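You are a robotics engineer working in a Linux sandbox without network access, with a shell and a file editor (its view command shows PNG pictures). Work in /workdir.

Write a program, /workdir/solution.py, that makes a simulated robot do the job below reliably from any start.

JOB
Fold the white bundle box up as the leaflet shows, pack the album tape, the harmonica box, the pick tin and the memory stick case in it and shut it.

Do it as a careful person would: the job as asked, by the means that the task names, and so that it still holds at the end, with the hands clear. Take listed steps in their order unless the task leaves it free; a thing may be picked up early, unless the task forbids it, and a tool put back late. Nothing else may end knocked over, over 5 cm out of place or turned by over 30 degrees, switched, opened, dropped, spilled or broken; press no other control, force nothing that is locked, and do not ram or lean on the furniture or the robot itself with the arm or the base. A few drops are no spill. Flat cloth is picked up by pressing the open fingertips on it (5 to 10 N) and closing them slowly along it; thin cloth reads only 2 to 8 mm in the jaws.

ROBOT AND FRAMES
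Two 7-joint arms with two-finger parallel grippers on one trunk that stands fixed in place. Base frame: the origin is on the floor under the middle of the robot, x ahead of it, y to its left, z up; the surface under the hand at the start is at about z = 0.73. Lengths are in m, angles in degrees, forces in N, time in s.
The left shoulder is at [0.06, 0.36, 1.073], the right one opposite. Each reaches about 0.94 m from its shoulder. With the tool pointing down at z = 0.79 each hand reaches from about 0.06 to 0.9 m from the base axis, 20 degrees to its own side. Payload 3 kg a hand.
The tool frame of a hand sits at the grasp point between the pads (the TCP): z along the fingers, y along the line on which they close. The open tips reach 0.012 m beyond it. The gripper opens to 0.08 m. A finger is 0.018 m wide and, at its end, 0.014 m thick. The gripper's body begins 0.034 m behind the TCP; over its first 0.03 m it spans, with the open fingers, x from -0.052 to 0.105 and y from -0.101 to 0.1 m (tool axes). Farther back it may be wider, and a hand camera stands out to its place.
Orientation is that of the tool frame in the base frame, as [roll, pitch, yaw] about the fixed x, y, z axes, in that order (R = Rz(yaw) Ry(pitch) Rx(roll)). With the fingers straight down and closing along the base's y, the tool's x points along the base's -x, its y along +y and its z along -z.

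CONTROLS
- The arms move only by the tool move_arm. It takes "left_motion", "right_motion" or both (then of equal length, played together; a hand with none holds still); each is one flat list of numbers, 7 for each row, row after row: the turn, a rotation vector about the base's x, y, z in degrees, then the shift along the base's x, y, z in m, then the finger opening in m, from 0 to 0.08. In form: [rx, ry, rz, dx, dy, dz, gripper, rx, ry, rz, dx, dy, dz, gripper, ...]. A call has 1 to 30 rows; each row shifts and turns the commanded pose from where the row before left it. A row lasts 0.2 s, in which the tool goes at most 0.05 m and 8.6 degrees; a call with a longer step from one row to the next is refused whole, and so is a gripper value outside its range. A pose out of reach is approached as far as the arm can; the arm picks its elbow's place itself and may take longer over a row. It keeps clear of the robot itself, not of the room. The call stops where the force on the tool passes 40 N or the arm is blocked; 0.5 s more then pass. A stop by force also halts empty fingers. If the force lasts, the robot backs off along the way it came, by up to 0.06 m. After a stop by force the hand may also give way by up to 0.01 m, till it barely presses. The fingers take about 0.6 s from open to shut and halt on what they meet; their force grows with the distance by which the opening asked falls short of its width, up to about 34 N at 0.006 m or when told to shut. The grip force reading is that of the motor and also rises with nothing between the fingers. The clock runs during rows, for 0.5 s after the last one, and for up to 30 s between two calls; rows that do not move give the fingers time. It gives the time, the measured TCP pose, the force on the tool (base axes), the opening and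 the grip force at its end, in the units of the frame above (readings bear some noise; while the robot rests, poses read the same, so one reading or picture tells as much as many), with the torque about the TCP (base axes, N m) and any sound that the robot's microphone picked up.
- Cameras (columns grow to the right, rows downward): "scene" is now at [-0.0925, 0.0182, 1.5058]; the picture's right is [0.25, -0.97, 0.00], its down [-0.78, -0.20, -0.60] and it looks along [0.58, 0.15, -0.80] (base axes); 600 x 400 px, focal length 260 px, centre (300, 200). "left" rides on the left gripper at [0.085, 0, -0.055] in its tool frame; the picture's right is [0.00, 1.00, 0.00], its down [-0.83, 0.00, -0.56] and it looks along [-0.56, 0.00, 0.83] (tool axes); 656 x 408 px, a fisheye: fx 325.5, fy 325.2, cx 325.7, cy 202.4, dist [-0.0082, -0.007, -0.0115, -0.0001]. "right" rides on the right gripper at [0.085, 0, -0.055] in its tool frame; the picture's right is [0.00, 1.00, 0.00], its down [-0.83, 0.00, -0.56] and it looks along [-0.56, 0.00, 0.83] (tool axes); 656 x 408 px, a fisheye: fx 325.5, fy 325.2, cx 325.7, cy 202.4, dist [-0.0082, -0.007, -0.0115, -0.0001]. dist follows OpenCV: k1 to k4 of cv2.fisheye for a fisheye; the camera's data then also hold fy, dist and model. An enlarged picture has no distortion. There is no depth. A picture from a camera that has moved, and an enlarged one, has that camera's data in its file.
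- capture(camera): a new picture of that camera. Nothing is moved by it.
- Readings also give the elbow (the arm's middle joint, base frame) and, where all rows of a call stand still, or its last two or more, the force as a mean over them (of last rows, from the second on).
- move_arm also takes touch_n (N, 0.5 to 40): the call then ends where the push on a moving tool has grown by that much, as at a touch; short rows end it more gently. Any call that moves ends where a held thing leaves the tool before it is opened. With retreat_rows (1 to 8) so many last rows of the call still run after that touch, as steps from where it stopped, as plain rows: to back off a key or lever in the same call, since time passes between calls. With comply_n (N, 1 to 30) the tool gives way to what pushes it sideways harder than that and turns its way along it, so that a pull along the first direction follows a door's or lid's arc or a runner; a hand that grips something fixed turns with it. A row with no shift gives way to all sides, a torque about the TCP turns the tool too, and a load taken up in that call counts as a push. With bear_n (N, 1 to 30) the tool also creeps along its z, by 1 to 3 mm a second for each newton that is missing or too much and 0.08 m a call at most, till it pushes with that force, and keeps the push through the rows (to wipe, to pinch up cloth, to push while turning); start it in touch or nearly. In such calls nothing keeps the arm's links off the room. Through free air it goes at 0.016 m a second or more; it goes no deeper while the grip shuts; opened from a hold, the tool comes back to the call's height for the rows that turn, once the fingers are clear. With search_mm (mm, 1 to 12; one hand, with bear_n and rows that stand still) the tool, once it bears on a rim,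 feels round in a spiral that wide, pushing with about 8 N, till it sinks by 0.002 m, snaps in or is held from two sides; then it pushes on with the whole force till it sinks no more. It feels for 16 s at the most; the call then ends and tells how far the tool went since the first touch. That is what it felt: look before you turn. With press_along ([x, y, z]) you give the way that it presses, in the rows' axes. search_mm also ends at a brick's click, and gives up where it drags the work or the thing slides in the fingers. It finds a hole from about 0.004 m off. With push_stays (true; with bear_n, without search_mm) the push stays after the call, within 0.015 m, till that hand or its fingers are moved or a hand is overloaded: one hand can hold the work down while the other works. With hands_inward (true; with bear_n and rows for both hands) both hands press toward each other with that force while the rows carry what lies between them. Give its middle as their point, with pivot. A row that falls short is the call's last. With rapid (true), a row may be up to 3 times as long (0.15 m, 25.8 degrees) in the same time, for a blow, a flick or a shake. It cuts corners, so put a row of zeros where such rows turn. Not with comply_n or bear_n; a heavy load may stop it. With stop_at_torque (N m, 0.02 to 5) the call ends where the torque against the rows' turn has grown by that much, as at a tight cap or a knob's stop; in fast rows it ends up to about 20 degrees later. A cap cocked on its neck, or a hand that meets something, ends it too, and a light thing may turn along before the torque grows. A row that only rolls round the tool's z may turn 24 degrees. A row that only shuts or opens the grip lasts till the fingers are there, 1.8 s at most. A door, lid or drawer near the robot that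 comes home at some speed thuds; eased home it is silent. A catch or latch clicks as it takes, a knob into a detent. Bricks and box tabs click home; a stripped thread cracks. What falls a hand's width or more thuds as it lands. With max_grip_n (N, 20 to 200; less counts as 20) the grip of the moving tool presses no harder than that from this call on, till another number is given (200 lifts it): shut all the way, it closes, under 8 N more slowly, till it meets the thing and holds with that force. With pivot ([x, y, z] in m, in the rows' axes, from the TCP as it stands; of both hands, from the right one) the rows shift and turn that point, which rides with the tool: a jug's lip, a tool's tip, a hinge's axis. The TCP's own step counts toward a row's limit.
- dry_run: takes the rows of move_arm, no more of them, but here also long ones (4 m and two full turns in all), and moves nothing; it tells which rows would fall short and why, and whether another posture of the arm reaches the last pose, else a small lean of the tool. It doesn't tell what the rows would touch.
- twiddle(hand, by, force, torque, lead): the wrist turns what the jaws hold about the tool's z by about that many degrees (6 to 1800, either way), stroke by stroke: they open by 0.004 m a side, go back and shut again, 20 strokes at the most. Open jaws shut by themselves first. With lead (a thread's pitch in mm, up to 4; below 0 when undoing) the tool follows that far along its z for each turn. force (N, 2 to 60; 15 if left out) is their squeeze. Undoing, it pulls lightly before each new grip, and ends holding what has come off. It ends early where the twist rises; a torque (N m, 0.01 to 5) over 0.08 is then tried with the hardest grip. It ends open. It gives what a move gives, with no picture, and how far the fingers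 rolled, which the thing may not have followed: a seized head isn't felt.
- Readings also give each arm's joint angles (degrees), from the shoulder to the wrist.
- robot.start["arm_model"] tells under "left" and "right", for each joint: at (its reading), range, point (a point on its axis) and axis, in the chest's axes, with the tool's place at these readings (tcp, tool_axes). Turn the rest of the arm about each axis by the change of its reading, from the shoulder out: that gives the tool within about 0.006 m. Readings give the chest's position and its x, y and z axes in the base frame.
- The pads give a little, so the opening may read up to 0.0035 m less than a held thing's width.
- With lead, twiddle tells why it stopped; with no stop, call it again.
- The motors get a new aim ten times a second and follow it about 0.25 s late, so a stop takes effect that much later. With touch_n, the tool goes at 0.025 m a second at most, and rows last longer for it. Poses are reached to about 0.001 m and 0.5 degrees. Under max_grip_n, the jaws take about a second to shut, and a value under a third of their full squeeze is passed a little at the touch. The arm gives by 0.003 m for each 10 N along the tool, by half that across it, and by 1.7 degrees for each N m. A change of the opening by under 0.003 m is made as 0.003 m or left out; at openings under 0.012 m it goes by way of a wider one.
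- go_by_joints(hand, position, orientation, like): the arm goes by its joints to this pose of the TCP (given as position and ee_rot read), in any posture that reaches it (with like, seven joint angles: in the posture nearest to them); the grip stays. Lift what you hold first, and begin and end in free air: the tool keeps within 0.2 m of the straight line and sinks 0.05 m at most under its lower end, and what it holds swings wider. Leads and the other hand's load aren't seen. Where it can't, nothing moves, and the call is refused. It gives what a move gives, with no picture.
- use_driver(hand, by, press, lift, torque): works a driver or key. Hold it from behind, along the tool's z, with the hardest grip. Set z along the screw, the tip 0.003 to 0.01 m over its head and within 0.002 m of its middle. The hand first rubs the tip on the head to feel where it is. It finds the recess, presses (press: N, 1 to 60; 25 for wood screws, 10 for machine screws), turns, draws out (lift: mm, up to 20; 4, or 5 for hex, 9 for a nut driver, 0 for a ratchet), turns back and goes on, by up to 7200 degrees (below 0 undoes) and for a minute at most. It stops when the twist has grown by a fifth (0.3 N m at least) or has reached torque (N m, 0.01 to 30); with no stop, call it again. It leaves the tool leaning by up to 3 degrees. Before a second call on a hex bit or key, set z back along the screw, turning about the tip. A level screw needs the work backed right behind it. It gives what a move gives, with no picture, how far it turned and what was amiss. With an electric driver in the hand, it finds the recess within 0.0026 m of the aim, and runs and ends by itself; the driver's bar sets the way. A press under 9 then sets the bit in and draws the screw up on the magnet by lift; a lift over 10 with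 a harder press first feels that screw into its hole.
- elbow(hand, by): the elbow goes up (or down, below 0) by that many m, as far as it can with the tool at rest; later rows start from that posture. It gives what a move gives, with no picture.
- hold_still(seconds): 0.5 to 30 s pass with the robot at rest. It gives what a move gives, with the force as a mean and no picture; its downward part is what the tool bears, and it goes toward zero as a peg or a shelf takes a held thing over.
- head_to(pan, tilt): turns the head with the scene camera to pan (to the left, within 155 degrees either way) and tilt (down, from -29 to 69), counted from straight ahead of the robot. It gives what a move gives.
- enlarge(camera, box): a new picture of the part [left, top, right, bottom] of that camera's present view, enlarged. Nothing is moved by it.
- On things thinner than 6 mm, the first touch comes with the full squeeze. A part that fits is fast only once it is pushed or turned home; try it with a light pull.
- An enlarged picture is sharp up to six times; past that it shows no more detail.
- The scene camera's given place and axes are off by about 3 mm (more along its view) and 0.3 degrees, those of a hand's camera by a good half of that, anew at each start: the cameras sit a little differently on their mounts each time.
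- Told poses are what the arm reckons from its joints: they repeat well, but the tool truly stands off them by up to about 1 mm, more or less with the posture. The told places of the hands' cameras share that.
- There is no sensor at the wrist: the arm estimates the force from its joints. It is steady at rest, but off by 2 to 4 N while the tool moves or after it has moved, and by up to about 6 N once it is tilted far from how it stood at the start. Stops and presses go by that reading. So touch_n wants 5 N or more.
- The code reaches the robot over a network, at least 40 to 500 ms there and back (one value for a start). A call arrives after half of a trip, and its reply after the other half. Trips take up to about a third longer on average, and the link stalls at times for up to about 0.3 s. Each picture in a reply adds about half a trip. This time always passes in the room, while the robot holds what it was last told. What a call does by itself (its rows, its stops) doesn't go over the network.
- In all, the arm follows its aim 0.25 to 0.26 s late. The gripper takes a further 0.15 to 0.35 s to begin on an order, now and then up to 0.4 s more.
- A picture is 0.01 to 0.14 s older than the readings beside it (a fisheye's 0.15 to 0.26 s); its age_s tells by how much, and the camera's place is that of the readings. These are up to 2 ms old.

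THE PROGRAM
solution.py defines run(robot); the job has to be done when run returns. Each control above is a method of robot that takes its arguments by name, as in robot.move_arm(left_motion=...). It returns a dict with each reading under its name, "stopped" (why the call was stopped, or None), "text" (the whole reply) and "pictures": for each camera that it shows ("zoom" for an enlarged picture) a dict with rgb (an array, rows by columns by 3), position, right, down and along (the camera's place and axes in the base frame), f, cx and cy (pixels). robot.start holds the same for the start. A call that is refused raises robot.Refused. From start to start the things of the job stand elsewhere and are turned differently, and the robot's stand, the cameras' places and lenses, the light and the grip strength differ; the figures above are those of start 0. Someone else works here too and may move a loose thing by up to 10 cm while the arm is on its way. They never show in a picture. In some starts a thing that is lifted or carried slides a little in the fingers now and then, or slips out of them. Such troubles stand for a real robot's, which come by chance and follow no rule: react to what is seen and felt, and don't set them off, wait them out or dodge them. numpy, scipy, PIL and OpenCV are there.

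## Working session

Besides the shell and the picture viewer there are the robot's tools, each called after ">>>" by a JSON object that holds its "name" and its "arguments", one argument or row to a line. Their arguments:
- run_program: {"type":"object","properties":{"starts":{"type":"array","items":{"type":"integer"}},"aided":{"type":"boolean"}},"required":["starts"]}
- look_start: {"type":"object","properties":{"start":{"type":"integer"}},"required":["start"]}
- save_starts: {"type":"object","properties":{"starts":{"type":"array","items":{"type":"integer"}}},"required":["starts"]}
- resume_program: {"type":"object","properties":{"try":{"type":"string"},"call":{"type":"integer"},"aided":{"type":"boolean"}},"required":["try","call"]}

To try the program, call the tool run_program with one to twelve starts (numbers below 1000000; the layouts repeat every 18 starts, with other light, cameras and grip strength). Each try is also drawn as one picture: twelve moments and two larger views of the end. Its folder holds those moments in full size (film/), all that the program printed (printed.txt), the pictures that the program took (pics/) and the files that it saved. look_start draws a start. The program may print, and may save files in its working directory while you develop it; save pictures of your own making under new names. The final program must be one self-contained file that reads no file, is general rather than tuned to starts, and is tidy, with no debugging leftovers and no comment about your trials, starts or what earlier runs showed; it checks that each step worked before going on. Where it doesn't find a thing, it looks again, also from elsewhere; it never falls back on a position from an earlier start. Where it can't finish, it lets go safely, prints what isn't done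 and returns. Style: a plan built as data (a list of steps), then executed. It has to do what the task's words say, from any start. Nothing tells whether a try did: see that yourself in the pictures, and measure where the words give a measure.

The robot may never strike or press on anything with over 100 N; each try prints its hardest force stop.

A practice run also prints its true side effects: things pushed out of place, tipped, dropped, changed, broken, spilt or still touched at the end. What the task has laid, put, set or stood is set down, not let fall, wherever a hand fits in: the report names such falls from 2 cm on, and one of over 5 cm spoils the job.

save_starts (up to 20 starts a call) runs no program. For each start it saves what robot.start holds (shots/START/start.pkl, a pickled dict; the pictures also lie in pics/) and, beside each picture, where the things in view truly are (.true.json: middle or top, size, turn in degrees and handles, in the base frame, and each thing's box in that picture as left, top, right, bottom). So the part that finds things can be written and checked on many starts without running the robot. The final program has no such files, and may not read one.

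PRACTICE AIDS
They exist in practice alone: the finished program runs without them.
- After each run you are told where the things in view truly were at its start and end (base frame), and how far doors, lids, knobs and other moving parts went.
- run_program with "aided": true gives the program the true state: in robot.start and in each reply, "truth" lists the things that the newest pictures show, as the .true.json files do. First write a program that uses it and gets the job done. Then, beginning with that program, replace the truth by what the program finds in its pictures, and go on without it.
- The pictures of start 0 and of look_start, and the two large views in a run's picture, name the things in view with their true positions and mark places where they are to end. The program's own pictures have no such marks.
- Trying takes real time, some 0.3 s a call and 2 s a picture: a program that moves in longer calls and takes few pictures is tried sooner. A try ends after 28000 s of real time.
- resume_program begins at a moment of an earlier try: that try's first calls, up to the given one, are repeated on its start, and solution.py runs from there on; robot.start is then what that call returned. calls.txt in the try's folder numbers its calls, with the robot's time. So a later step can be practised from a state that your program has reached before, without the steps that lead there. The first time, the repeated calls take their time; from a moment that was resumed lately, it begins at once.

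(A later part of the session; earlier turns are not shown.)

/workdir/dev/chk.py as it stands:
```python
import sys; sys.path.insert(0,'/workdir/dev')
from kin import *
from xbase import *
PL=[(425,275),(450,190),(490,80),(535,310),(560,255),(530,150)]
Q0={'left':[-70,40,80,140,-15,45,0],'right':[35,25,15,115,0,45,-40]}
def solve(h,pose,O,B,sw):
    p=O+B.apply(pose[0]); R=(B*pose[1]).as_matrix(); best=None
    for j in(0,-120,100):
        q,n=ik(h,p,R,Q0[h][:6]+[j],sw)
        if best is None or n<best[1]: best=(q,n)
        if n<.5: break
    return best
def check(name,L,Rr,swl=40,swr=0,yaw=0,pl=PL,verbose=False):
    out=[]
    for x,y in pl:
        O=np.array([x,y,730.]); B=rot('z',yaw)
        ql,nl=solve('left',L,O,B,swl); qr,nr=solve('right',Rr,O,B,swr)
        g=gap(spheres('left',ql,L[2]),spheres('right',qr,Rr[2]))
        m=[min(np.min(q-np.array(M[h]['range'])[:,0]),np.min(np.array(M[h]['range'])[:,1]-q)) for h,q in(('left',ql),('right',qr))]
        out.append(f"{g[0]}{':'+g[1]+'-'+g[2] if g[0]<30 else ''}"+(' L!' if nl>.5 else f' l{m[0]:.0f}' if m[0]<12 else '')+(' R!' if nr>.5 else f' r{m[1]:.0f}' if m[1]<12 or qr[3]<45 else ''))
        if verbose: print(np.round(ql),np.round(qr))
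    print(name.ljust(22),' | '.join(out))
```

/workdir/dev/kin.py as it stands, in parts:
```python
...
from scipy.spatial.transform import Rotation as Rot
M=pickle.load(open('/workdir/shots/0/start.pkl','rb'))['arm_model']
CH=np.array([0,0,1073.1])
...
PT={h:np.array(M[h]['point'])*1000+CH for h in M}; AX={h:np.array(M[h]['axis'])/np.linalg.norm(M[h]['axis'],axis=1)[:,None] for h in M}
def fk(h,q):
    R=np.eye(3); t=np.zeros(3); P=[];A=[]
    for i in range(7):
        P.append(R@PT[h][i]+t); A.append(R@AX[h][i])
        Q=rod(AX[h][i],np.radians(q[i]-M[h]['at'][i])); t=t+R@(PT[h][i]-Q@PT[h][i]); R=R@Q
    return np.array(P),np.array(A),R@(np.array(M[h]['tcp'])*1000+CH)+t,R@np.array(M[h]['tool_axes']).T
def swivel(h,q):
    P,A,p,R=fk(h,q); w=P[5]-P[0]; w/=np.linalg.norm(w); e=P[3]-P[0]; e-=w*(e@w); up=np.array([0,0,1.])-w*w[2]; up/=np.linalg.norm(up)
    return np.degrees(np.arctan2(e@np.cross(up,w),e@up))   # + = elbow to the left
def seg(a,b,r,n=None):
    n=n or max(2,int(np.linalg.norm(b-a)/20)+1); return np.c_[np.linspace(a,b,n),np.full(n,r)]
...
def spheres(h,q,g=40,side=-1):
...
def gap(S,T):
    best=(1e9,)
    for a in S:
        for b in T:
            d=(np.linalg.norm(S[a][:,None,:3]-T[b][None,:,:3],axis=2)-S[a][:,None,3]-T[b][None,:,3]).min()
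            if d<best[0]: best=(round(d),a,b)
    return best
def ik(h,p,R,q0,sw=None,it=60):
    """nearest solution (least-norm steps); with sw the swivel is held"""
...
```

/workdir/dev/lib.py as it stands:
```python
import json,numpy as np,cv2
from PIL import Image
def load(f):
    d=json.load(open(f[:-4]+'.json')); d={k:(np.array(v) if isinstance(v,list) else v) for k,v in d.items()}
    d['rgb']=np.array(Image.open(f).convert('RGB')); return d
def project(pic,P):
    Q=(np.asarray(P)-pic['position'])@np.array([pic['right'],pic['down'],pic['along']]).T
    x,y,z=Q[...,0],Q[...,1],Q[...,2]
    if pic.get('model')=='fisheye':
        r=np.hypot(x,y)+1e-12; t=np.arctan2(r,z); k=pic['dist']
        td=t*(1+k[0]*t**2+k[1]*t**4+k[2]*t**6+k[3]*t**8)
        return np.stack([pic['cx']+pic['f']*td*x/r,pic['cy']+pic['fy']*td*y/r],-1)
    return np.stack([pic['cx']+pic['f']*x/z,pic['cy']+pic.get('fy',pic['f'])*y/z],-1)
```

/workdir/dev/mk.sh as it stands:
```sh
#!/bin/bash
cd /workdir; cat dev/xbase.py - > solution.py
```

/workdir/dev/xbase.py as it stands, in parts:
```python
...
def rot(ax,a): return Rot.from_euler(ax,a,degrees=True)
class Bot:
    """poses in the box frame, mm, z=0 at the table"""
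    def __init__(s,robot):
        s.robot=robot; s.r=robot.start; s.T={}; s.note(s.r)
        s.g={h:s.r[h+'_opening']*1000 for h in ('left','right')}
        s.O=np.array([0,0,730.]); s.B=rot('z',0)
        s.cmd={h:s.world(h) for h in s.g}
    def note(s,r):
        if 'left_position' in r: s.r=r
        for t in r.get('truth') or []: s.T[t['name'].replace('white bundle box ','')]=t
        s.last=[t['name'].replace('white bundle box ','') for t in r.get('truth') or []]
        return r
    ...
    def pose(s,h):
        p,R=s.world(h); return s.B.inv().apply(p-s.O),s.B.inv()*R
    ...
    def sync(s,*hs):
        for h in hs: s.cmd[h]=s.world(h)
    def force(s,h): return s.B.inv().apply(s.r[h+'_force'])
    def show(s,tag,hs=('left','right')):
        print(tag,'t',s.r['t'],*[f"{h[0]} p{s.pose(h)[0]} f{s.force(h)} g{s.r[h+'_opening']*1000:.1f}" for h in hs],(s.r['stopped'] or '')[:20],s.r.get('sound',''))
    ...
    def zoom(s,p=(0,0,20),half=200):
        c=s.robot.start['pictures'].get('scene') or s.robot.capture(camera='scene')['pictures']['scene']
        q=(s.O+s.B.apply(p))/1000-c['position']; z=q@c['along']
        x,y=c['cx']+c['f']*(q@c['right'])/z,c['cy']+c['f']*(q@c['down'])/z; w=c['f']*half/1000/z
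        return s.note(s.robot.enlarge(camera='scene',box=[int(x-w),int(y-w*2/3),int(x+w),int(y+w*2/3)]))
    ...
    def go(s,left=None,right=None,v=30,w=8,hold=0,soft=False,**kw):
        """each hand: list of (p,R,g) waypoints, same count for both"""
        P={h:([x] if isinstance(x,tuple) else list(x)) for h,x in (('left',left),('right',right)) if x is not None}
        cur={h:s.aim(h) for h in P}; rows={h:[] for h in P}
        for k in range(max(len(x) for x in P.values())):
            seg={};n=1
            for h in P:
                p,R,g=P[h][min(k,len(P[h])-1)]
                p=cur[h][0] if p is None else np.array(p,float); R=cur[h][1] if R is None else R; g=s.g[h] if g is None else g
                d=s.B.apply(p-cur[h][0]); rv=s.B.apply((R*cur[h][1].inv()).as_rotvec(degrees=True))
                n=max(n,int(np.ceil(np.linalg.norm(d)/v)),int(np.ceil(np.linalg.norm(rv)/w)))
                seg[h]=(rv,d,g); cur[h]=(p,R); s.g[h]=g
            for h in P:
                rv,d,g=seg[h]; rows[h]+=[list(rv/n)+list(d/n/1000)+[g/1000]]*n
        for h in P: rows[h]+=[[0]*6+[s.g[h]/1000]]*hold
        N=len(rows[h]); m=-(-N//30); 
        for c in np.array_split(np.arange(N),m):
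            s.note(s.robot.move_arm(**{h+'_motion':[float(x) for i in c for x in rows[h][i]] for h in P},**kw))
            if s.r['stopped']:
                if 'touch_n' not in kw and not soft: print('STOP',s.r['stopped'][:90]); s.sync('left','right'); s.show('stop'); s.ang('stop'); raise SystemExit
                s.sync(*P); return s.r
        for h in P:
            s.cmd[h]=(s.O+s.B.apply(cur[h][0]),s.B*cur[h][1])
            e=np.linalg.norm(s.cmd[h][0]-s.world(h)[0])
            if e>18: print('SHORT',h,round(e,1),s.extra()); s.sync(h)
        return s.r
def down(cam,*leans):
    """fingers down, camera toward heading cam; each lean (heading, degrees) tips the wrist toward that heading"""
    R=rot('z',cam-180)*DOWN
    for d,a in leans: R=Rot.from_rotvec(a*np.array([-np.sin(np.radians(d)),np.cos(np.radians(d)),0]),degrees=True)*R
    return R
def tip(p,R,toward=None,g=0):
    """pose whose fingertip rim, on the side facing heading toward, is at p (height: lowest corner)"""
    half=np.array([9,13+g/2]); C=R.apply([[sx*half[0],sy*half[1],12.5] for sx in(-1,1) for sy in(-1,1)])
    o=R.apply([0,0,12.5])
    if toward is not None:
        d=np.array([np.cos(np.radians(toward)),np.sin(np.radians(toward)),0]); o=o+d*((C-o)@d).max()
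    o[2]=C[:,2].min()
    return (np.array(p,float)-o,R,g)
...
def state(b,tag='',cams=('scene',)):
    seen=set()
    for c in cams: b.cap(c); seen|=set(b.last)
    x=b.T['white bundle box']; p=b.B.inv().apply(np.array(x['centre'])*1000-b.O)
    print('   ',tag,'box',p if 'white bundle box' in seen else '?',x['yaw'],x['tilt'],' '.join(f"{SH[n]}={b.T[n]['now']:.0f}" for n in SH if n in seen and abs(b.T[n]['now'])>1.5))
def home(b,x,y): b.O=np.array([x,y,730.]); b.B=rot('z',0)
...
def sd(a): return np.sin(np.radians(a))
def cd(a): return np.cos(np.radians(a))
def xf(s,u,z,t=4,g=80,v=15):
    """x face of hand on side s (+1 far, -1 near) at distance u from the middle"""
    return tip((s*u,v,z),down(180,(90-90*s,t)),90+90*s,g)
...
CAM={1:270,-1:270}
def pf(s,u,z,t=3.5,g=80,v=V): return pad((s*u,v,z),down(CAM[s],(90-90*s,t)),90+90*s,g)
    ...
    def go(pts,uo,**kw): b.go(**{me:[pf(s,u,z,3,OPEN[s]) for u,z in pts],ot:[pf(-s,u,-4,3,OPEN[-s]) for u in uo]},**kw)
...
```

```bash
cd /workdir; tail -1 runs/038_start13/calls.txt; cat >> dev/xbase.py <<'E'
def press(b,h,u,v,R,P,g=80,up=90):
    b.go(**{h:[tip((u,v,up),R,None,g),tip((u,v,10),R,None,g)]}); b.go(**{h:[tip((u,v,3-P/3.),R,None,g)]},v=3,hold=1)
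def earpose(s,e,ph,R,r=36,z=24,off=0):
    d=np.array([-s*sd(ph),e*cd(ph)]); n=np.array([-s*cd(ph),-e*sd(ph)])
    p=np.array([s*108,e*83.3])+r*d-(1.5+off)*n
    return tip((*p,z),R,np.degrees(np.arctan2(n[1],n[0])))
def ear(b,h,s,e,top,hold=0):
    R=down(180,(90*e,8)); a=earpose(s,e,0,R,off=22)
    b.go(**{h:[(a[0]+(0,0,60),R,0),a]})
    b.go(**{h:[earpose(s,e,ph,R) for ph in np.r_[np.arange(0,top-8,15),top]]},v=10,hold=hold); b.show('ear',(h,)); state(b,'',(h,))
    a=earpose(s,e,top,R,off=0)
    b.go(**{h:[earpose(s,e,top-25,R,z=35),earpose(s,e,top-55,R,z=50),earpose(s,e,top-70,R,z=65),earpose(s,e,top-70,R,z=85)]},v=20); state(b,'rel',(h,))
E
dev/mk.sh <<'E'
def run(robot):
    b=Bot(robot); home(b,483,140.5); b.g={'left':60,'right':60}
    b.go(left=[tip((60,170,120),down(180),None,80)],right=[tip((-100,-120,120),down(180),None,0)])
    press(b,'left',0,200,down(180),18); b.show('hold')
    ear(b,'right',-1,-1,140); ear(b,'right',1,-1,155)
    b.go(left=[tip((0,200,100),down(180),None,80)],right=[tip((0,-165,100),down(270),None,80)])
    press(b,'right',0,-165,down(270),18); b.show('hold')
    ear(b,'left',-1,1,140,15); ear(b,'left',1,1,150,5)
    b.go(left=[tip((0,100,150),down(180),None,80)],right=[tip((0,-165,100),down(270),None,80)]); state(b,'end',('left','right','scene'))
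    b.zoom((0,0,20),200)
E
```

```text
69 100.0 s capture
```

>>> {"name": "resume_program", "arguments": {
  "try": "038_start13",
  "call": 69,
  "aided": true
}}

```text
start 13: the program ran to its end; ended at 119 s after 11 calls; force stops 1, the hardest at 46 N; side effects: bundle lid is still touched; picture: runs/039_start13/film.png
truly, at the start (base frame, m): white bundle box middle [0.508, 0.153, 0.731], turned 32.0 degrees; album tape middle [0.606, -0.227, 0.773], turned -92.0 degrees; white bundle box inside top [0.507, 0.154, 0.733], turned 32.0 degrees; harmonica box middle [0.516, -0.224, 0.751], turned -92.0 degrees; pick tin middle [0.432, -0.172, 0.748], turned -92.0 degrees; memory stick case middle [0.43, -0.267, 0.747], turned -92.0 degrees; white bundle box right side middle [0.621, 0.222, 0.731], turned to 0.0 degrees (shut 90.0, open 0.0); white bundle box right back ear middle [0.562, 0.317, 0.731], turned to 0.0 degrees (shut 90.0, open 0.0); box leaflet middle [0.804, 0.138, 0.863], turned -90.0 degrees; white bundle box right front ear middle [0.68, 0.127, 0.731], turned to -0.0 degrees (shut 90.0, open 0.0); white bundle box back wall middle [0.449, 0.249, 0.731], turned to -0.0 degrees (shut 90.0, open 0.0); white bundle box front wall middle [0.567, 0.057, 0.731], turned to -0.0 degrees (shut 90.0, open 0.0); white bundle box wall top middle [0.582, 0.033, 0.731], turned to -0.0 degrees (shut 90.0, open 0.0); white bundle box right lid wing middle [0.495, 0.406, 0.731], turned to 0.0 degrees (shut 90.0, open 0.0); bundle goods board middle [0.511, -0.224, 0.742], turned -92.0 degrees; white bundle box inner wall middle [0.597, 0.009, 0.731], turned to -0.0 degrees (shut 90.0, open 0.0)
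truly, at the end (base frame, m): white bundle box middle [0.482, 0.149, 0.732], turned -1.0 degrees; album tape middle [0.606, -0.227, 0.773], turned -92.0 degrees; white bundle box inside top [0.482, 0.151, 0.733], turned -1.0 degrees; harmonica box middle [0.516, -0.224, 0.751], turned -92.0 degrees; pick tin middle [0.432, -0.172, 0.748], turned -92.0 degrees; memory stick case middle [0.43, -0.267, 0.747], turned -92.0 degrees; white bundle box lid middle [0.484, 0.369, 0.731], turned to 0.4 degrees (shut 90.0, open 0.0); white bundle box right front ear middle [0.597, 0.036, 0.755], turned to -0.8 degrees (shut 90.0, open 0.0); white bundle box back wall middle [0.483, 0.262, 0.732], turned to -0.6 degrees (shut 90.0, open 0.0); white bundle box left lid wing middle [0.362, 0.373, 0.732], turned to 0.2 degrees (shut 90.0, open 0.0); white bundle box right lid wing middle [0.606, 0.371, 0.732], turned to 0.2 degrees (shut 90.0, open 0.0); white bundle box lid flap middle [0.485, 0.471, 0.732], turned to 0.3 degrees (shut 90.0, open 0.0); white bundle box right side middle [0.598, 0.148, 0.756], turned to 68.4 degrees (shut 90.0, open 0.0); white bundle box left back ear middle [0.366, 0.262, 0.755], turned to 0.1 degrees (shut 90.0, open 0.0); white bundle box right back ear middle [0.599, 0.26, 0.756], turned to 0.0 degrees (shut 90.0, open 0.0); white bundle box wall top middle [0.48, 0.008, 0.732], turned to 1.2 degrees (shut 90.0, open 0.0)
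truly, parts that move: white bundle box right side turns from 90 (shut) to 0 (open) degrees: 0 at the start, 0 to 132.3 on the way, 68.4 at the end; white bundle box right back ear turns from 90 (shut) to 0 (open) degrees: 0 at the start, 0 to 0 on the way, 0 at the end; white bundle box right front ear turns from 90 (shut) to 0 (open) degrees: -0 at the start, -1.7 to -0 on the way, -0.8 at the end; white bundle box back wall turns from 90 (shut) to 0 (open) degrees: -0 at the start, -7.9 to -0 on the way, -0.6 at the end; white bundle box front wall turns from 90 (shut) to 0 (open) degrees: -0 at the start, -0 to 0.1 on the way, -0 at the end; white bundle box wall top turns from 90 (shut) to 0 (open) degrees: -0 at the start, -0 to 1.2 on the way, 1.2 at the end; white bundle box right lid wing turns from 90 (shut) to 0 (open) degrees: 0 at the start, 0 to 0.2 on the way, 0.2 at the end; white bundle box inner wall turns from 90 (shut) to 0 (open) degrees: -0 at the start, -0 to 0.7 on the way, 0.7 at the end
hold t 106.1 l p[ -0.7 199.8  15.2] f[-2.7  1.2 15.6] g80.0 r p[-100.6 -120.3  132.5] f[ 0.5 -0.7  0.8] g0.0  
ear t 111.7 r p[-72.  -69.   38.4] f[-0.4 -2.7  1.3] g0.0  
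     box [10.   5.5  1. ] 2.0 0 ls=76 lfe=148
    rel box [10.   5.5  2. ] 2.0 0 ls=67 lfe=78
SHORT right 18.5 
STOP stopped in row 4 (right hand): the force on the tool passed its limit at 46 N (the reading
stop t 118.4 l p[  0.  202.7  15.4] f[1.  1.6 2.8] g80.0 r p[ 138.4 -124.1   50.6] f[-0.3 -0.6 -0.1] g9.9 stopped in row 4 (ri 
  ANG stop [0.482, 0.149, 0.732] -1.0 0 {'rfe': -0.8, 'bw': -0.6, 'rs': 68.4, 'wt': 1.2}
```

```bash
cd /workdir; cat > /tmp/c.py <<'E'
import sys; sys.path.insert(0,'/workdir/dev')
from chk import *
CAM[1]=90
for swl in (0,30):
  print('swl',swl)
  check('crack far',pf(1,138,26,3,80),pf(-1,152,-3,1.5),swl)
  check('crack near',pf(1,152,-3,1.5),pf(-1,140,26,3,50),swl)
  check('sweep end',xf(1,80,30,4,60),xf(-1,80,30,4,60),swl)
  for vh,l in((40,12),):
    HL=tip((0,vh,3),down(90,(90,l)),None,80); HR=tip((0,-vh,3),down(270,(270,l)),None,80)
    for s in(-1,1):
        check(f'front ear {s}',HL,tip((s*97,-50,22),down(270,(270,12)),None,30),swl)
        check(f'back ear {s}',tip((s*97,50,22),down(90,(90,12)),None,30),HR,swl)
    for u in (0,-45,45):
        check(f'wall top {u}',HL,tip((u,-62,55),down(180,(270,15)),None,45),swl)
E
python3 /tmp/c.py; python3 - <<'E'
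import json,pickle
for s in range(18):
    T={t['name']:t for f in ('scene','left','right') for t in json.load(open(f'/workdir/shots/{s}/pics/000_{f}.true.json'))['things']}
    g=lambda n:(T[n]['centre'][:2],T[n]['yaw']) if n in T else None
    print(s,g('white bundle box'),g('box leaflet'),g('bundle goods board'),g('album tape'))
E
```

```text
swl 0
crack far              5:wrist-wrist | 11:wrist-wrist | 13:body-body | -12:fore-l7 R! | 13:body-body | 13:body-body
crack near             15:fore-wrist | 19:wrist-wrist | 14:fore-l7 | 19:fore-wrist r19 | 19:fore-l7 | 16:fore-l7
sweep end              -19:wrist-wrist | -10:wrist-wrist | -9:fore-l7 | -2:wrist-wrist | 3:wrist-wrist | -5:fore-l7
front ear -1           19:wrist-l7 | 9:wrist-l7 | -6:wrist-l7 | 3:wrist-l7 | -4:wrist-l7 | -6:wrist-l7
back ear -1            2:wrist-l7 l10 | 14:wrist-l7 | 11:wrist-wrist | 26:wrist-l7 | 36 | 24:wrist-wrist
front ear 1            11:wrist-l7 | 14:wrist-wrist | 29:wrist-wrist | -9:wrist-body R! | 39 r22 | 33
back ear 1             6:wrist-l7 | 1:wrist-l7 | 11:wrist-l7 | 1:wrist-l7 | 2:wrist-l7 | 6:wrist-l7
wall top 0             -20:l6-body | -14:wrist-l7 | -1:l6-body | -10:wrist-l7 | -5:l6-body | -2:l6-body
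wall top -45           -25:l6-body | -17:l6-body | -6:wrist-body | -14:l6-body | -10:wrist-l7 | -7:wrist-body
wall top 45            -10:wrist-l7 | 3:wrist-l6 | 16:l7-body | 9:wrist-grip | 16:wrist-grip | 16:l7-body
swl 30
crack far              13:body-body | 13:body-body | 13:body-body | -12:fore-l7 R! | 6:fore-l7 | 13:body-body
crack near             30 | 30 | 30 | -1:fore-l7 r19 | 0:fore-l7 | 25:fore-l7
sweep end              -1:wrist-l7 | 2:wrist-l7 | 4:wrist-l7 | -18:fore-l7 | -17:fore-l7 | -2:wrist-l7
front ear -1           42 | 42 | 42 | 42 | 42 | 42
back ear -1            42 l10 | 42 | 42 | 42 | 42 | 42
front ear 1            42 | 42 | 42 | 74 R! | 42 r22 | 42
back ear 1             42 | 42 | 42 | 42 | 42 | 42
wall top 0             3:l7-body | 3:l7-body | 3:l7-body | 3:l7-body | 3:l7-body | 3:l7-body
wall top -45           16:l7-body | 16:l7-body | 16:l7-body | 15:l6-body | 16:l7-body | 16:l7-body
wall top 45            16:l7-body | 16:l7-body | 16:l7-body | 16:l7-body | 16:l7-body | 16:l7-body
0 ([0.558, 0.235], 19.0) None ([0.514, -0.093], -91.0) ([0.609, -0.096], -91.0)
1 ([0.453, 0.217], 16.0) ([0.773, 0.246], -92.0) None ([0.547, -0.146], -92.0)
2 ([0.523, 0.122], -2.0) ([0.817, 0.106], -93.0) ([0.497, -0.276], -99.0) ([0.591, -0.292], -99.0)
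3 ([0.45, 0.168], 13.0) ([0.81, 0.226], -79.0) ([0.502, -0.173], -84.0) ([0.596, -0.163], -84.0)
4 ([0.462, 0.224], 17.0) ([0.741, 0.329], -90.0) None ([0.536, -0.065], -78.0)
5 ([0.489, 0.069], 6.0) None ([0.5, -0.258], 107.0) ([0.409, -0.286], 107.0)
6 ([0.495, 0.185], 13.0) ([0.824, 0.193], -86.0) ([0.497, -0.151], -86.0) ([0.592, -0.144], -86.0)
7 ([0.458, 0.266], -11.0) ([0.748, 0.262], -91.0) ([0.436, -0.098], -95.0) ([0.531, -0.107], -95.0)
8 ([0.561, 0.267], -2.0) None ([0.56, -0.08], -173.0) ([0.572, -0.175], -173.0)
9 ([0.534, 0.239], 20.0) ([0.854, 0.328], -86.0) ([0.538, -0.098], -95.0) ([0.633, -0.107], -95.0)
10 ([0.561, 0.186], 27.0) None ([0.594, -0.125], -74.0) ([0.685, -0.1], -74.0)
11 ([0.545, 0.122], 13.0) ([0.853, 0.147], -91.0) ([0.528, -0.209], -105.0) ([0.62, -0.234], -105.0)
12 ([0.576, 0.251], 30.0) None ([0.543, -0.131], -174.0) ([0.553, -0.226], -174.0)
13 ([0.508, 0.153], 32.0) ([0.804, 0.138], -90.0) ([0.511, -0.224], -92.0) ([0.606, -0.227], -92.0)
14 ([0.514, 0.218], 2.0) ([0.828, 0.206], -93.0) ([0.545, -0.202], -87.0) ([0.64, -0.198], -87.0)
15 ([0.521, 0.223], 8.0) ([0.803, 0.289], -94.0) ([0.452, -0.122], -180.0) ([0.452, -0.217], -180.0)
16 ([0.446, 0.137], -15.0) ([0.827, 0.139], -87.0) ([0.478, -0.2], -87.0) ([0.573, -0.195], -87.0)
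17 ([0.559, 0.189], 19.0) None None ([0.688, -0.122], -79.0)
```

```bash
cd /workdir; python3 - <<'E'
s=open('dev/xbase.py').read()
s=s.replace("seg[h]=(rv,d,g); cur[h]=(p,R); s.g[h]=g","seg[h]=(rv,d,s.g[h],g); cur[h]=(p,R); n=max(n,int(np.ceil(abs(g-s.g[h])/22))); s.g[h]=g")
s=s.replace("rv,d,g=seg[h]; rows[h]+=[list(rv/n)+list(d/n/1000)+[g/1000]]*n","rv,d,g0,g=seg[h]; m=max(1,min(n,int(abs(g-g0)/4))); rows[h]+=[list(rv/n)+list(d/n/1000)+[min(.08,max(0,(g0+(g-g0)*np.ceil((i+1)*m/n)/m)/1000))] for i in range(n)]")
s=s.replace("        if 'left_position' in r: s.r=r\n","        if 'left_position' in r: s.r=r; LOG.append({k:r[k] for k in r if k.startswith(('left_','right_')) or k=='t'})\n")
s=s.replace("class Bot:","LOG=[]\nclass Bot:")
s+='''
CAM[1]=90
def jaws(s,e,ui,uo,v,z,lean=12):
    R=down(180-90*e,(90*e,lean)); p,R,g=tip((s*(ui+uo)/2,e*v,z),R,-90*e,uo-ui); return p,R,g
def ear(b,h,s,e,last=84,hold=5):
    J=lambda *a: jaws(s,e,*a)
    b.go(**{h:[J(144,144,113,85),J(144,144,113,42)]})
    b.go(**{h:[J(128,128,113,24),J(85,128,103,22),J(70,128,85,22),J(70,114,52,22),J(last,110,45,22)]},v=10,hold=hold); b.show('ear',(h,)); state(b,'',(h,))
    b.go(**{h:[J(66,126,55,22),J(64,126,95,22),J(64,126,105,85)]},v=20); state(b,'rel',(h,))
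'''
open('dev/xbase.py','w').write(s)
E
cat > dev/mk.sh <<'E'
#!/bin/bash
cd /workdir; cat dev/xbase.py - > solution.py
cat >> solution.py <<'F'
run0=run
def run(robot):
    try: run0(robot)
    finally: pickle.dump(LOG,open('log.pkl','wb'))
F
E
cat > dev/gaps.py <<'E'
import sys,glob; sys.path.insert(0,'/workdir/dev')
from kin import *
np.set_printoptions(precision=0,suppress=True,linewidth=200)
run=sorted(glob.glob('/workdir/runs/*'+(sys.argv[1]+'_*' if len(sys.argv)>1 else '')))[-1]; last=None
for r in pickle.load(open(run+'/log.pkl','rb')):
    ql,qr=np.array(r['left_joint angles']),np.array(r['right_joint angles'])
    g=gap(spheres('left',ql,r['left_opening']*1000),spheres('right',qr,r['right_opening']*1000))
    if g!=last and (g[0]<35 or last is None): print(r['t'],g,'sw',round(swivel('left',ql)),round(swivel('right',qr)),ql,qr)
    last=g
print('end',r['t'],'sw',round(swivel('left',ql)),round(swivel('right',qr)),ql,qr)
E
dev/mk.sh <<'E'
def byj(b,h,pose,like):
    p=(b.O+b.B.apply(pose[0]))/1000; R=b.B*pose[1]
    b.note(b.robot.go_by_joints(hand=h,position=list(map(float,p)),orientation=list(map(float,R.as_euler('xyz',degrees=True))),like=like)); b.sync(h); print(h,b.r[h+'_joint angles'])
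def run(robot):
    b=Bot(robot); home(b,483,140.5); b.g={'left':60,'right':60}
    print(b.r['left_joint angles'],b.r['right_joint angles'])
    HL=down(90,(90,12)); HR=down(270,(270,12))
    b.go(left=[tip((60,170,140),down(180),None,80)],right=[tip((-60,-120,140),down(180),None,80)])
    byj(b,'left',tip((0,170,140),HL,None,80),[-70,40,80,140,-15,45,80]); byj(b,'right',tip((0,-100,140),HR,None,80),[35,25,15,115,0,45,-40])
    press(b,'right',0,-40,HR,24); b.show('hold')
    ear(b,'left',-1,1,84,5); ear(b,'left',1,1,84,15)
    b.go(right=[tip((0,-40,90),HR),tip((0,-130,90),HR)])
    press(b,'left',0,40,HL,24); b.show('hold')
    ear(b,'right',1,-1,80,5); ear(b,'right',-1,-1,88,5)
    state(b,'end',('left','right','scene'))
    b.zoom((0,0,20),200)
E
```

```text
(no output)
```

>>> {"name": "resume_program", "arguments": {
  "try": "038_start13",
  "call": 69,
  "aided": true
}}

```text
start 13: the program ran to its end; ended at 121 s after 8 calls; force stops 1, the hardest at 47 N; side effects: bundle is still touched; bundle left back ear is still touched; picture: runs/040_start13/film.png
truly, at the start (base frame, m): white bundle box middle [0.508, 0.153, 0.731], turned 32.0 degrees; album tape middle [0.606, -0.227, 0.773], turned -92.0 degrees; white bundle box inside top [0.507, 0.154, 0.733], turned 32.0 degrees; harmonica box middle [0.516, -0.224, 0.751], turned -92.0 degrees; pick tin middle [0.432, -0.172, 0.748], turned -92.0 degrees; memory stick case middle [0.43, -0.267, 0.747], turned -92.0 degrees; white bundle box right side middle [0.621, 0.222, 0.731], turned to 0.0 degrees (shut 90.0, open 0.0); white bundle box right back ear middle [0.562, 0.317, 0.731], turned to 0.0 degrees (shut 90.0, open 0.0); box leaflet middle [0.804, 0.138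, 0.863], turned -90.0 degrees; white bundle box right front ear middle [0.68, 0.127, 0.731], turned to -0.0 degrees (shut 90.0, open 0.0); white bundle box back wall middle [0.449, 0.249, 0.731], turned to -0.0 degrees (shut 90.0, open 0.0); white bundle box front wall middle [0.567, 0.057, 0.731], turned to -0.0 degrees (shut 90.0, open 0.0); white bundle box wall top middle [0.582, 0.033, 0.731], turned to -0.0 degrees (shut 90.0, open 0.0); white bundle box right lid wing middle [0.495, 0.406, 0.731], turned to 0.0 degrees (shut 90.0, open 0.0); bundle goods board middle [0.511, -0.224, 0.742], turned -92.0 degrees; white bundle box inner wall middle [0.597, 0.009, 0.731], turned to -0.0 degrees (shut 90.0, open 0.0)
truly, at the end (base frame, m): white bundle box middle [0.485, 0.139, 0.731], turned 0.0 degrees; album tape middle [0.606, -0.227, 0.773], turned -92.0 degrees; white bundle box inside top [0.485, 0.141, 0.733], turned 0.0 degrees; harmonica box middle [0.516, -0.224, 0.751], turned -92.0 degrees; pick tin middle [0.432, -0.172, 0.748], turned -92.0 degrees; memory stick case middle [0.43, -0.267, 0.747], turned -92.0 degrees; white bundle box left back ear middle [0.367, 0.251, 0.754], turned to -4.9 degrees (shut 90.0, open 0.0); white bundle box front wall middle [0.485, 0.027, 0.732], turned to 0.1 degrees (shut 90.0, open 0.0); white bundle box wall top middle [0.485, -0.002, 0.732], turned to -0.0 degrees (shut 90.0, open 0.0); white bundle box left lid wing middle [0.364, 0.362, 0.732], turned to 0.0 degrees (shut 90.0, open 0.0); white bundle box right side middle [0.597, 0.139, 0.757], turned to 77.5 degrees (shut 90.0, open 0.0); white bundle box left side middle [0.369, 0.139, 0.755], turned to 67.1 degrees (shut 90.0, open 0.0); white bundle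 box inner wall middle [0.485, -0.031, 0.732], turned to -0.0 degrees (shut 90.0, open 0.0); white bundle box right front ear middle [0.597, 0.026, 0.756], turned to 0.0 degrees (shut 90.0, open 0.0); white bundle box left front ear middle [0.369, 0.026, 0.755], turned to 0.1 degrees (shut 90.0, open 0.0); white bundle box back wall middle [0.485, 0.251, 0.732], turned to 0.2 degrees (shut 90.0, open 0.0)
truly, parts that move: white bundle box right side turns from 90 (shut) to 0 (open) degrees: 0 at the start, 0 to 77.7 on the way, 77.5 at the end; white bundle box right back ear turns from 90 (shut) to 0 (open) degrees: 0 at the start, 0 to 0 on the way, 0 at the end; white bundle box right front ear turns from 90 (shut) to 0 (open) degrees: -0 at the start, -0 to -0 on the way, 0 at the end; white bundle box back wall turns from 90 (shut) to 0 (open) degrees: -0 at the start, -0 to 0.2 on the way, 0.2 at the end; white bundle box front wall turns from 90 (shut) to 0 (open) degrees: -0 at the start, -0 to 0.1 on the way, 0.1 at the end; white bundle box wall top turns from 90 (shut) to 0 (open) degrees: -0 at the start, -0 to -0 on the way, -0 at the end; white bundle box right lid wing turns from 90 (shut) to 0 (open) degrees: 0 at the start, 0 to 0 on the way, 0 at the end; white bundle box inner wall turns from 90 (shut) to 0 (open) degrees: -0 at the start, -0 to -0 on the way, -0 at the end
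[30.9, 30.2, -11.7, 112.1, 10.8, 42.5, 12.3] [69.7, 25.9, -7.6, 120.9, 0.0, 31.8, 62.7]
left [-92.1, 79.8, 88.6, 145.1, -77.4, 71.5, -39.4]
right [28.9, 19.2, 13.4, 126.7, 10.2, 26.8, -57.4]
hold t 116.0 l p[ -0.4 172.5 154.3] f[ 1.5  0.5 -0.4] g80.0 r p[  0.1 -41.5  15.5] f[-4.3 -2.7 14.1] g80.0  
SHORT left 78.4 left hand out of reach, approached as far as the arm can: row 5 (row 5: the arm would meet the robot's body; short by 0.026 m and 0.0 degrees)
STOP stopped in row 10 (left hand): the force on the tool passed its limit at 47 N (the reading
stop t 120.6 l p[-128.3  128.1   57.8] f[-1.7  4.   6.1] g13.6 r p[  1.6 -42.7  15.8] f[-0.1 -2.9  4.8] g80.0 stopped in row 10 (l 
  ANG stop [0.485, 0.139, 0.731] 0.0 0 {'lbe': -5.0, 'rs': 77.5, 'ls': 67.1}
```

```bash
cd /workdir; python3 - <<'E'
import pickle,numpy as np
M=pickle.load(open('shots/0/start.pkl','rb'))['arm_model']
print({h:{k:M[h][k] for k in('at','range')} for h in M})
s=open('dev/xbase.py').read()
s+='M='+repr({h:{k:np.round(np.array(M[h][k],float),5).tolist() for k in ('at','range','point','axis','tcp','tool_axes')} for h in('left','right')})+'\n'
k=open('dev/kin.py').read()
s+=k[k.index('CH='):k.index('def seg(')]+k[k.index('def ik('):]
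s+='''
def byj(b,h,pose,sw):
    p=b.O+b.B.apply(pose[0]); R=b.B*pose[1]; a=np.degrees(np.arctan2(p[1]-PT[h][0][1],p[0]-PT[h][0][0])); C=[]
    for j in(0,-120,80):
        q,n=ik(h,p,R.as_matrix(),[a,20,0,125,0,40,j],sw); C.append((n>1,-np.minimum(q-np.array(M[h]['range'])[:,0],np.array(M[h]['range'])[:,1]-q).min(),list(map(float,q))))
    q=min(C)[2]
    b.note(b.robot.go_by_joints(hand=h,position=list(map(float,p/1000)),orientation=list(map(float,R.as_euler('xyz',degrees=True))),like=q)); b.sync(h); print(h,np.array(q),b.r[h+'_joint angles'])
'''
open('dev/xbase.py','w').write(s)
E
cat > /tmp/c.py <<'E'
import sys; sys.path.insert(0,'/workdir/dev')
from chk import *
for swl in (-15,0,15,30):
  for pl in ((425,275),(483,140),(535,310)):
    for P in (jaws(-1,1,144,144,113,42),tip((0,40,3),down(90,(90,12)),None,80)):
      q,n=solve('left',P,np.array([*pl,730.]),rot('z',0),swl); S=spheres('left',q)
      print(swl,pl,np.round(q),round(n),gap({k:S[k] for k in('base','sh')},{k:S[k] for k in('body','cam','l7','l6','wrist','box')}))
E
python3 /tmp/c.py
```

```text
{'left': {'at': [3.72, -2.23, 1.04, 133.48, 0.03, 48.74, 4.73], 'range': [[-164.0, 164.0], [-99.0, 99.0], [-164.0, 164.0], [6.0, 174.0], [-164.0, 164.0], [-33.0, 179.0], [-209.0, 119.0]]}, 'right': {'at': [16.31, -1.57, 7.95, 133.2, 0.38, 48.35, 24.12], 'range': [[-164.0, 164.0], [-99.0, 99.0], [-164.0, 164.0], [6.0, 174.0], [-164.0, 164.0], [-33.0, 179.0], [-209.0, 119.0]]}}
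-15 (425, 275) [ -99.  -15.  104.  173.   86.   26. -170.] 0 (41, 'sh', 'wrist')
-15 (425, 275) [  48.   27.  -33.  149.   83.   26. -153.] 0 (195, 'base', 'body')
-15 (483, 140) [ -90.  -17.  121.  164.   90.   25. -145.] 0 (100, 'sh', 'wrist')
-15 (483, 140) [  56.   32.  -28.  137.   75.   25. -129.] 0 (272, 'sh', 'wrist')
-15 (535, 310) [  46.   19.  -51.  157.   68.   29. -159.] 0 (145, 'sh', 'wrist')
-15 (535, 310) [  31.   33.  -27.  133.   63.   30. -141.] 0 (291, 'sh', 'wrist')
0 (425, 275) [-164.   -2.  164.  174.   76.   13. -165.] 8 (66, 'base', 'body')
0 (425, 275) [  13.   22.   -0.  151.   69.   13. -146.] 0 (195, 'base', 'body')
0 (483, 140) [  28.    8.   -0.  165.   82.   11. -143.] 0 (123, 'base', 'body')
0 (483, 140) [  27.   28.   -0.  139.   56.   13. -118.] 0 (267, 'base', 'wrist')
0 (535, 310) [  -9.   11.   -0.  160.   46.   17. -145.] 0 (165, 'base', 'wrist')
0 (535, 310) [   2.   29.   -0.  136.   40.   19. -126.] 0 (285, 'base', 'wrist')
15 (425, 275) [-100.   16.   56.  174.  -62.    5.  -72.] 30 (-6, 'sh', 'wrist')
15 (425, 275) [-41.  29.  29. 155. -42.   3. -62.] 0 (129, 'sh', 'wrist')
15 (483, 140) [-52.  21.  43. 166. -71.   2. -30.] 0 (39, 'sh', 'wrist')
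15 (483, 140) [-14.  33.  27. 143. -23.   6. -59.] 0 (215, 'sh', 'wrist')
15 (535, 310) [-76.  19.  50. 162. -19.  11. -98.] 0 (97, 'sh', 'wrist')
15 (535, 310) [-33.  33.  27. 138. -10.  14. -90.] 0 (254, 'sh', 'wrist')
30 (425, 275) [-116.   30.   64.  174.  -82.   20.  -59.] 0 (-13, 'sh', 'wrist')
30 (425, 275) [-63.  40.  45. 150. -75.  17. -39.] 0 (125, 'sh', 'wrist')
30 (483, 140) [-73.  33.  58. 164. -86.  16. -21.] 0 (39, 'sh', 'wrist')
30 (483, 140) [-36.  44.  43. 138. -65.  18. -28.] 0 (197, 'sh', 'wrist')
30 (535, 310) [-96.  33.  60. 158. -59.  22. -70.] 0 (78, 'sh', 'wrist')
30 (535, 310) [-55.  44.  43. 135. -50.  23. -62.] 0 (221, 'sh', 'wrist')
```

```bash
cd /workdir; cat dev/rect18.py; python3 - <<'E'
import json
for s in range(18):
    for f in ('scene','left','right'):
        for t in json.load(open(f'/workdir/shots/{s}/pics/000_{f}.true.json'))['things']:
            if 'leaflet' in t['name']: print(s,f,{k:t[k] for k in t if k!='name'})
E
```

```text
import sys; sys.path.insert(0,'dev')
from lib import *
from PIL import ImageDraw
W=Image.new('RGB',(1800,1680))
for i in range(18):
    p=load(f'shots/{i}/pics/000_scene.png')
    X,Y=np.meshgrid(0.85-np.arange(280)*0.0025,0.75-np.arange(500)*0.0025,indexing='ij')
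    uv=project(p,np.stack([X,Y,np.full_like(X,0.73)],-1)).astype(np.float32)
    im=Image.fromarray(cv2.remap(p['rgb'],uv[...,0],uv[...,1],cv2.INTER_CUBIC)).resize((600,280),Image.LANCZOS) if 0 else Image.fromarray(cv2.remap(p['rgb'],uv[...,0],uv[...,1],cv2.INTER_CUBIC))
    d=ImageDraw.Draw(im)
    for x in (0.2,0.3,0.4,0.7,0.8): d.line([(0,(0.85-x)/0.0025),(500,(0.85-x)/0.0025)],fill=(255,255,0)); d.text((2,(0.85-x)/0.0025),str(x))
    for y in (0,0.3,0.6): d.line([((0.75-y)/0.0025,0),((0.75-y)/0.0025,280)],fill=(0,255,255))
    d.text((470,3),str(i),fill=(255,0,0))
    W.paste(im,((i%3)*510,(i//3)*280))
W.crop((0,0,1530,1680)).save('/tmp/a.png')
1 scene {'centre': [0.773, 0.246, 0.863], 'size': [0.42, 0.193, 0.265], 'yaw': -92.0, 'tilt': 0, 'foot_top_z': [0.73, 0.995], 'box': [237, 71, 342, 156]}
1 left {'centre': [0.773, 0.246, 0.863], 'size': [0.42, 0.193, 0.265], 'yaw': -92.0, 'tilt': 0, 'foot_top_z': [0.73, 0.995], 'box': [71, 208, 499, 407]}
1 right {'centre': [0.773, 0.246, 0.863], 'size': [0.42, 0.193, 0.265], 'yaw': -92.0, 'tilt': 0, 'foot_top_z': [0.73, 0.995], 'box': [479, 130, 676, 373]}
2 scene {'centre': [0.817, 0.106, 0.863], 'size': [0.42, 0.193, 0.265], 'yaw': -93.0, 'tilt': 0, 'foot_top_z': [0.73, 0.995], 'box': [146, 81, 277, 177]}
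2 left {'centre': [0.817, 0.106, 0.863], 'size': [0.42, 0.193, 0.265], 'yaw': -93.0, 'tilt': 0, 'foot_top_z': [0.73, 0.995], 'box': [186, 205, 594, 420]}
2 right {'centre': [0.817, 0.106, 0.863], 'size': [0.42, 0.193, 0.265], 'yaw': -93.0, 'tilt': 0, 'foot_top_z': [0.73, 0.995], 'box': [451, 219, 677, 462]}
3 scene {'centre': [0.81, 0.226, 0.863], 'size': [0.42, 0.193, 0.265], 'yaw': -79.0, 'tilt': 0, 'foot_top_z': [0.73, 0.995], 'box': [193, 56, 318, 151]}
3 left {'centre': [0.81, 0.226, 0.863], 'size': [0.42, 0.193, 0.265], 'yaw': -79.0, 'tilt': 0, 'foot_top_z': [0.73, 0.995], 'box': [192, 185, 522, 411]}
3 right {'centre': [0.81, 0.226, 0.863], 'size': [0.42, 0.193, 0.265], 'yaw': -79.0, 'tilt': 0, 'foot_top_z': [0.73, 0.995], 'box': [471, 163, 677, 456]}
4 scene {'centre': [0.741, 0.329, 0.863], 'size': [0.42, 0.193, 0.265], 'yaw': -90.0, 'tilt': 0, 'foot_top_z': [0.73, 0.995], 'box': [215, 45, 345, 150]}
4 left {'centre': [0.741, 0.329, 0.863], 'size': [0.42, 0.193, 0.265], 'yaw': -90.0, 'tilt': 0, 'foot_top_z': [0.73, 0.995], 'box': [129, 201, 537, 411]}
4 right {'centre': [0.741, 0.329, 0.863], 'size': [0.42, 0.193, 0.265], 'yaw': -90.0, 'tilt': 0, 'foot_top_z': [0.73, 0.995], 'box': [465, 201, 678, 414]}
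6 scene {'centre': [0.824, 0.193, 0.863], 'size': [0.42, 0.193, 0.265], 'yaw': -86.0, 'tilt': 0, 'foot_top_z': [0.73, 0.995], 'box': [181, 78, 298, 163]}
6 left {'centre': [0.824, 0.193, 0.863], 'size': [0.42, 0.193, 0.265], 'yaw': -86.0, 'tilt': 0, 'foot_top_z': [0.73, 0.995], 'box': [143, 156, 517, 394]}
6 right {'centre': [0.824, 0.193, 0.863], 'size': [0.42, 0.193, 0.265], 'yaw': -86.0, 'tilt': 0, 'foot_top_z': [0.73, 0.995], 'box': [444, 144, 677, 392]}
7 scene {'centre': [0.748, 0.262, 0.863], 'size': [0.42, 0.193, 0.265], 'yaw': -91.0, 'tilt': 0, 'foot_top_z': [0.73, 0.995], 'box': [217, 55, 340, 155]}
7 left {'centre': [0.748, 0.262, 0.863], 'size': [0.42, 0.193, 0.265], 'yaw': -91.0, 'tilt': 0, 'foot_top_z': [0.73, 0.995], 'box': [93, 204, 478, 415]}
7 right {'centre': [0.748, 0.262, 0.863], 'size': [0.42, 0.193, 0.265], 'yaw': -91.0, 'tilt': 0, 'foot_top_z': [0.73, 0.995], 'box': [428, 200, 678, 434]}
9 scene {'centre': [0.854, 0.328, 0.863], 'size': [0.42, 0.193, 0.265], 'yaw': -86.0, 'tilt': 0, 'foot_top_z': [0.73, 0.995], 'box': [166, 72, 283, 158]}
9 left {'centre': [0.854, 0.328, 0.863], 'size': [0.42, 0.193, 0.265], 'yaw': -86.0, 'tilt': 0, 'foot_top_z': [0.73, 0.995], 'box': [129, 202, 479, 409]}
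9 right {'centre': [0.854, 0.328, 0.863], 'size': [0.42, 0.193, 0.265], 'yaw': -86.0, 'tilt': 0, 'foot_top_z': [0.73, 0.995], 'box': [460, 178, 677, 410]}
11 scene {'centre': [0.853, 0.147, 0.863], 'size': [0.42, 0.193, 0.265], 'yaw': -91.0, 'tilt': 0, 'foot_top_z': [0.73, 0.995], 'box': [215, 55, 339, 149]}
11 left {'centre': [0.853, 0.147, 0.863], 'size': [0.42, 0.193, 0.265], 'yaw': -91.0, 'tilt': 0, 'foot_top_z': [0.73, 0.995], 'box': [90, 182, 445, 410]}
11 right {'centre': [0.853, 0.147, 0.863], 'size': [0.42, 0.193, 0.265], 'yaw': -91.0, 'tilt': 0, 'foot_top_z': [0.73, 0.995], 'box': [450, 210, 668, 415]}
13 scene {'centre': [0.804, 0.138, 0.863], 'size': [0.42, 0.193, 0.265], 'yaw': -90.0, 'tilt': 0, 'foot_top_z': [0.73, 0.995], 'box': [217, 93, 315, 165]}
13 left {'centre': [0.804, 0.138, 0.863], 'size': [0.42, 0.193, 0.265], 'yaw': -90.0, 'tilt': 0, 'foot_top_z': [0.73, 0.995], 'box': [52, 193, 457, 406]}
13 right {'centre': [0.804, 0.138, 0.863], 'size': [0.42, 0.193, 0.265], 'yaw': -90.0, 'tilt': 0, 'foot_top_z': [0.73, 0.995], 'box': [431, 204, 669, 419]}
14 scene {'centre': [0.828, 0.206, 0.863], 'size': [0.42, 0.193, 0.265], 'yaw': -93.0, 'tilt': 0, 'foot_top_z': [0.73, 0.995], 'box': [182, 70, 308, 165]}
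14 left {'centre': [0.828, 0.206, 0.863], 'size': [0.42, 0.193, 0.265], 'yaw': -93.0, 'tilt': 0, 'foot_top_z': [0.73, 0.995], 'box': [136, 171, 541, 398]}
14 right {'centre': [0.828, 0.206, 0.863], 'size': [0.42, 0.193, 0.265], 'yaw': -93.0, 'tilt': 0, 'foot_top_z': [0.73, 0.995], 'box': [458, 224, 677, 452]}
15 scene {'centre': [0.803, 0.289, 0.863], 'size': [0.42, 0.193, 0.265], 'yaw': -94.0, 'tilt': 0, 'foot_top_z': [0.73, 0.995], 'box': [162, 80, 273, 161]}
15 left {'centre': [0.803, 0.289, 0.863], 'size': [0.42, 0.193, 0.265], 'yaw': -94.0, 'tilt': 0, 'foot_top_z': [0.73, 0.995], 'box': [135, 193, 518, 398]}
15 right {'centre': [0.803, 0.289, 0.863], 'size': [0.42, 0.193, 0.265], 'yaw': -94.0, 'tilt': 0, 'foot_top_z': [0.73, 0.995], 'box': [439, 205, 669, 427]}
16 scene {'centre': [0.827, 0.139, 0.863], 'size': [0.42, 0.193, 0.265], 'yaw': -87.0, 'tilt': 0, 'foot_top_z': [0.73, 0.995], 'box': [187, 81, 293, 160]}
16 left {'centre': [0.827, 0.139, 0.863], 'size': [0.42, 0.193, 0.265], 'yaw': -87.0, 'tilt': 0, 'foot_top_z': [0.73, 0.995], 'box': [124, 171, 531, 412]}
16 right {'centre': [0.827, 0.139, 0.863], 'size': [0.42, 0.193, 0.265], 'yaw': -87.0, 'tilt': 0, 'foot_top_z': [0.73, 0.995], 'box': [397, 250, 645, 425]}
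```

```bash
cd /workdir; cat >> dev/xbase.py <<'E'
def jaws(s,e,ui,uo,v,z,inward=0,lean=12):
    R=down(180-90*e,(90*e,lean),(90+90*s,inward)); p,R,g=tip((s*(ui+uo)/2,e*v,z),R,-90*e,uo-ui); return p,R,g
def ear(b,h,s,e,last=84,hold=5):
    J=lambda *a: jaws(s,e,*a)
    b.go(**{h:[J(146,146,113,85,15),J(146,146,113,40,15)]})
    b.go(**{h:[J(128,128,113,26,10),J(85,128,103,22),J(70,128,85,22),J(70,114,52,22),J(last,110,45,22)]},v=10,w=4,hold=hold); b.show('ear',(h,)); state(b,'',(h,))
    b.go(**{h:[J(66,126,55,22),J(64,126,95,22),J(64,126,105,85)]},v=20); state(b,'rel',(h,))
def press(b,h,u,v,R,P,g=80,up=90):
    b.go(**{h:[tip((u,v,up),R,None,g),tip((u,v,10),R,None,g)]}); z=3-P/3.; b.go(**{h:[tip((u,v,z),R,None,g)]},v=3,hold=1)
    e=P-b.force(h)[2]
    if abs(e)>3: b.go(**{h:[tip((u,v,z-e/2.6),R,None,g)]},v=3,hold=1)
E
dev/mk.sh <<'E'
def run(robot):
    b=Bot(robot); home(b,483,140.5); b.g={'left':60,'right':60}
    HL=down(90,(90,12)); HR=down(270,(270,12))
    b.go(left=[tip((60,170,140),down(180),None,80)],right=[tip((-60,-120,140),down(180),None,80)])
    byj(b,'left',tip((0,130,120),HL,None,80),15); byj(b,'right',tip((0,-100,120),HR,None,80),-10)
    press(b,'right',0,-40,HR,24); b.show('hold')
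    ear(b,'left',-1,1,84,5); ear(b,'left',1,1,84,15)
    b.go(left=[tip((0,130,120),HL,None,80)],right=[tip((0,-40,90),HR,None,80),tip((0,-130,90),HR)])
    press(b,'left',0,40,HL,24); b.show('hold')
    ear(b,'right',1,-1,80,5); ear(b,'right',-1,-1,88,5)
    state(b,'end',('left','right','scene'))
    b.zoom((0,0,20),200)
E
```

```text
(no output)
```

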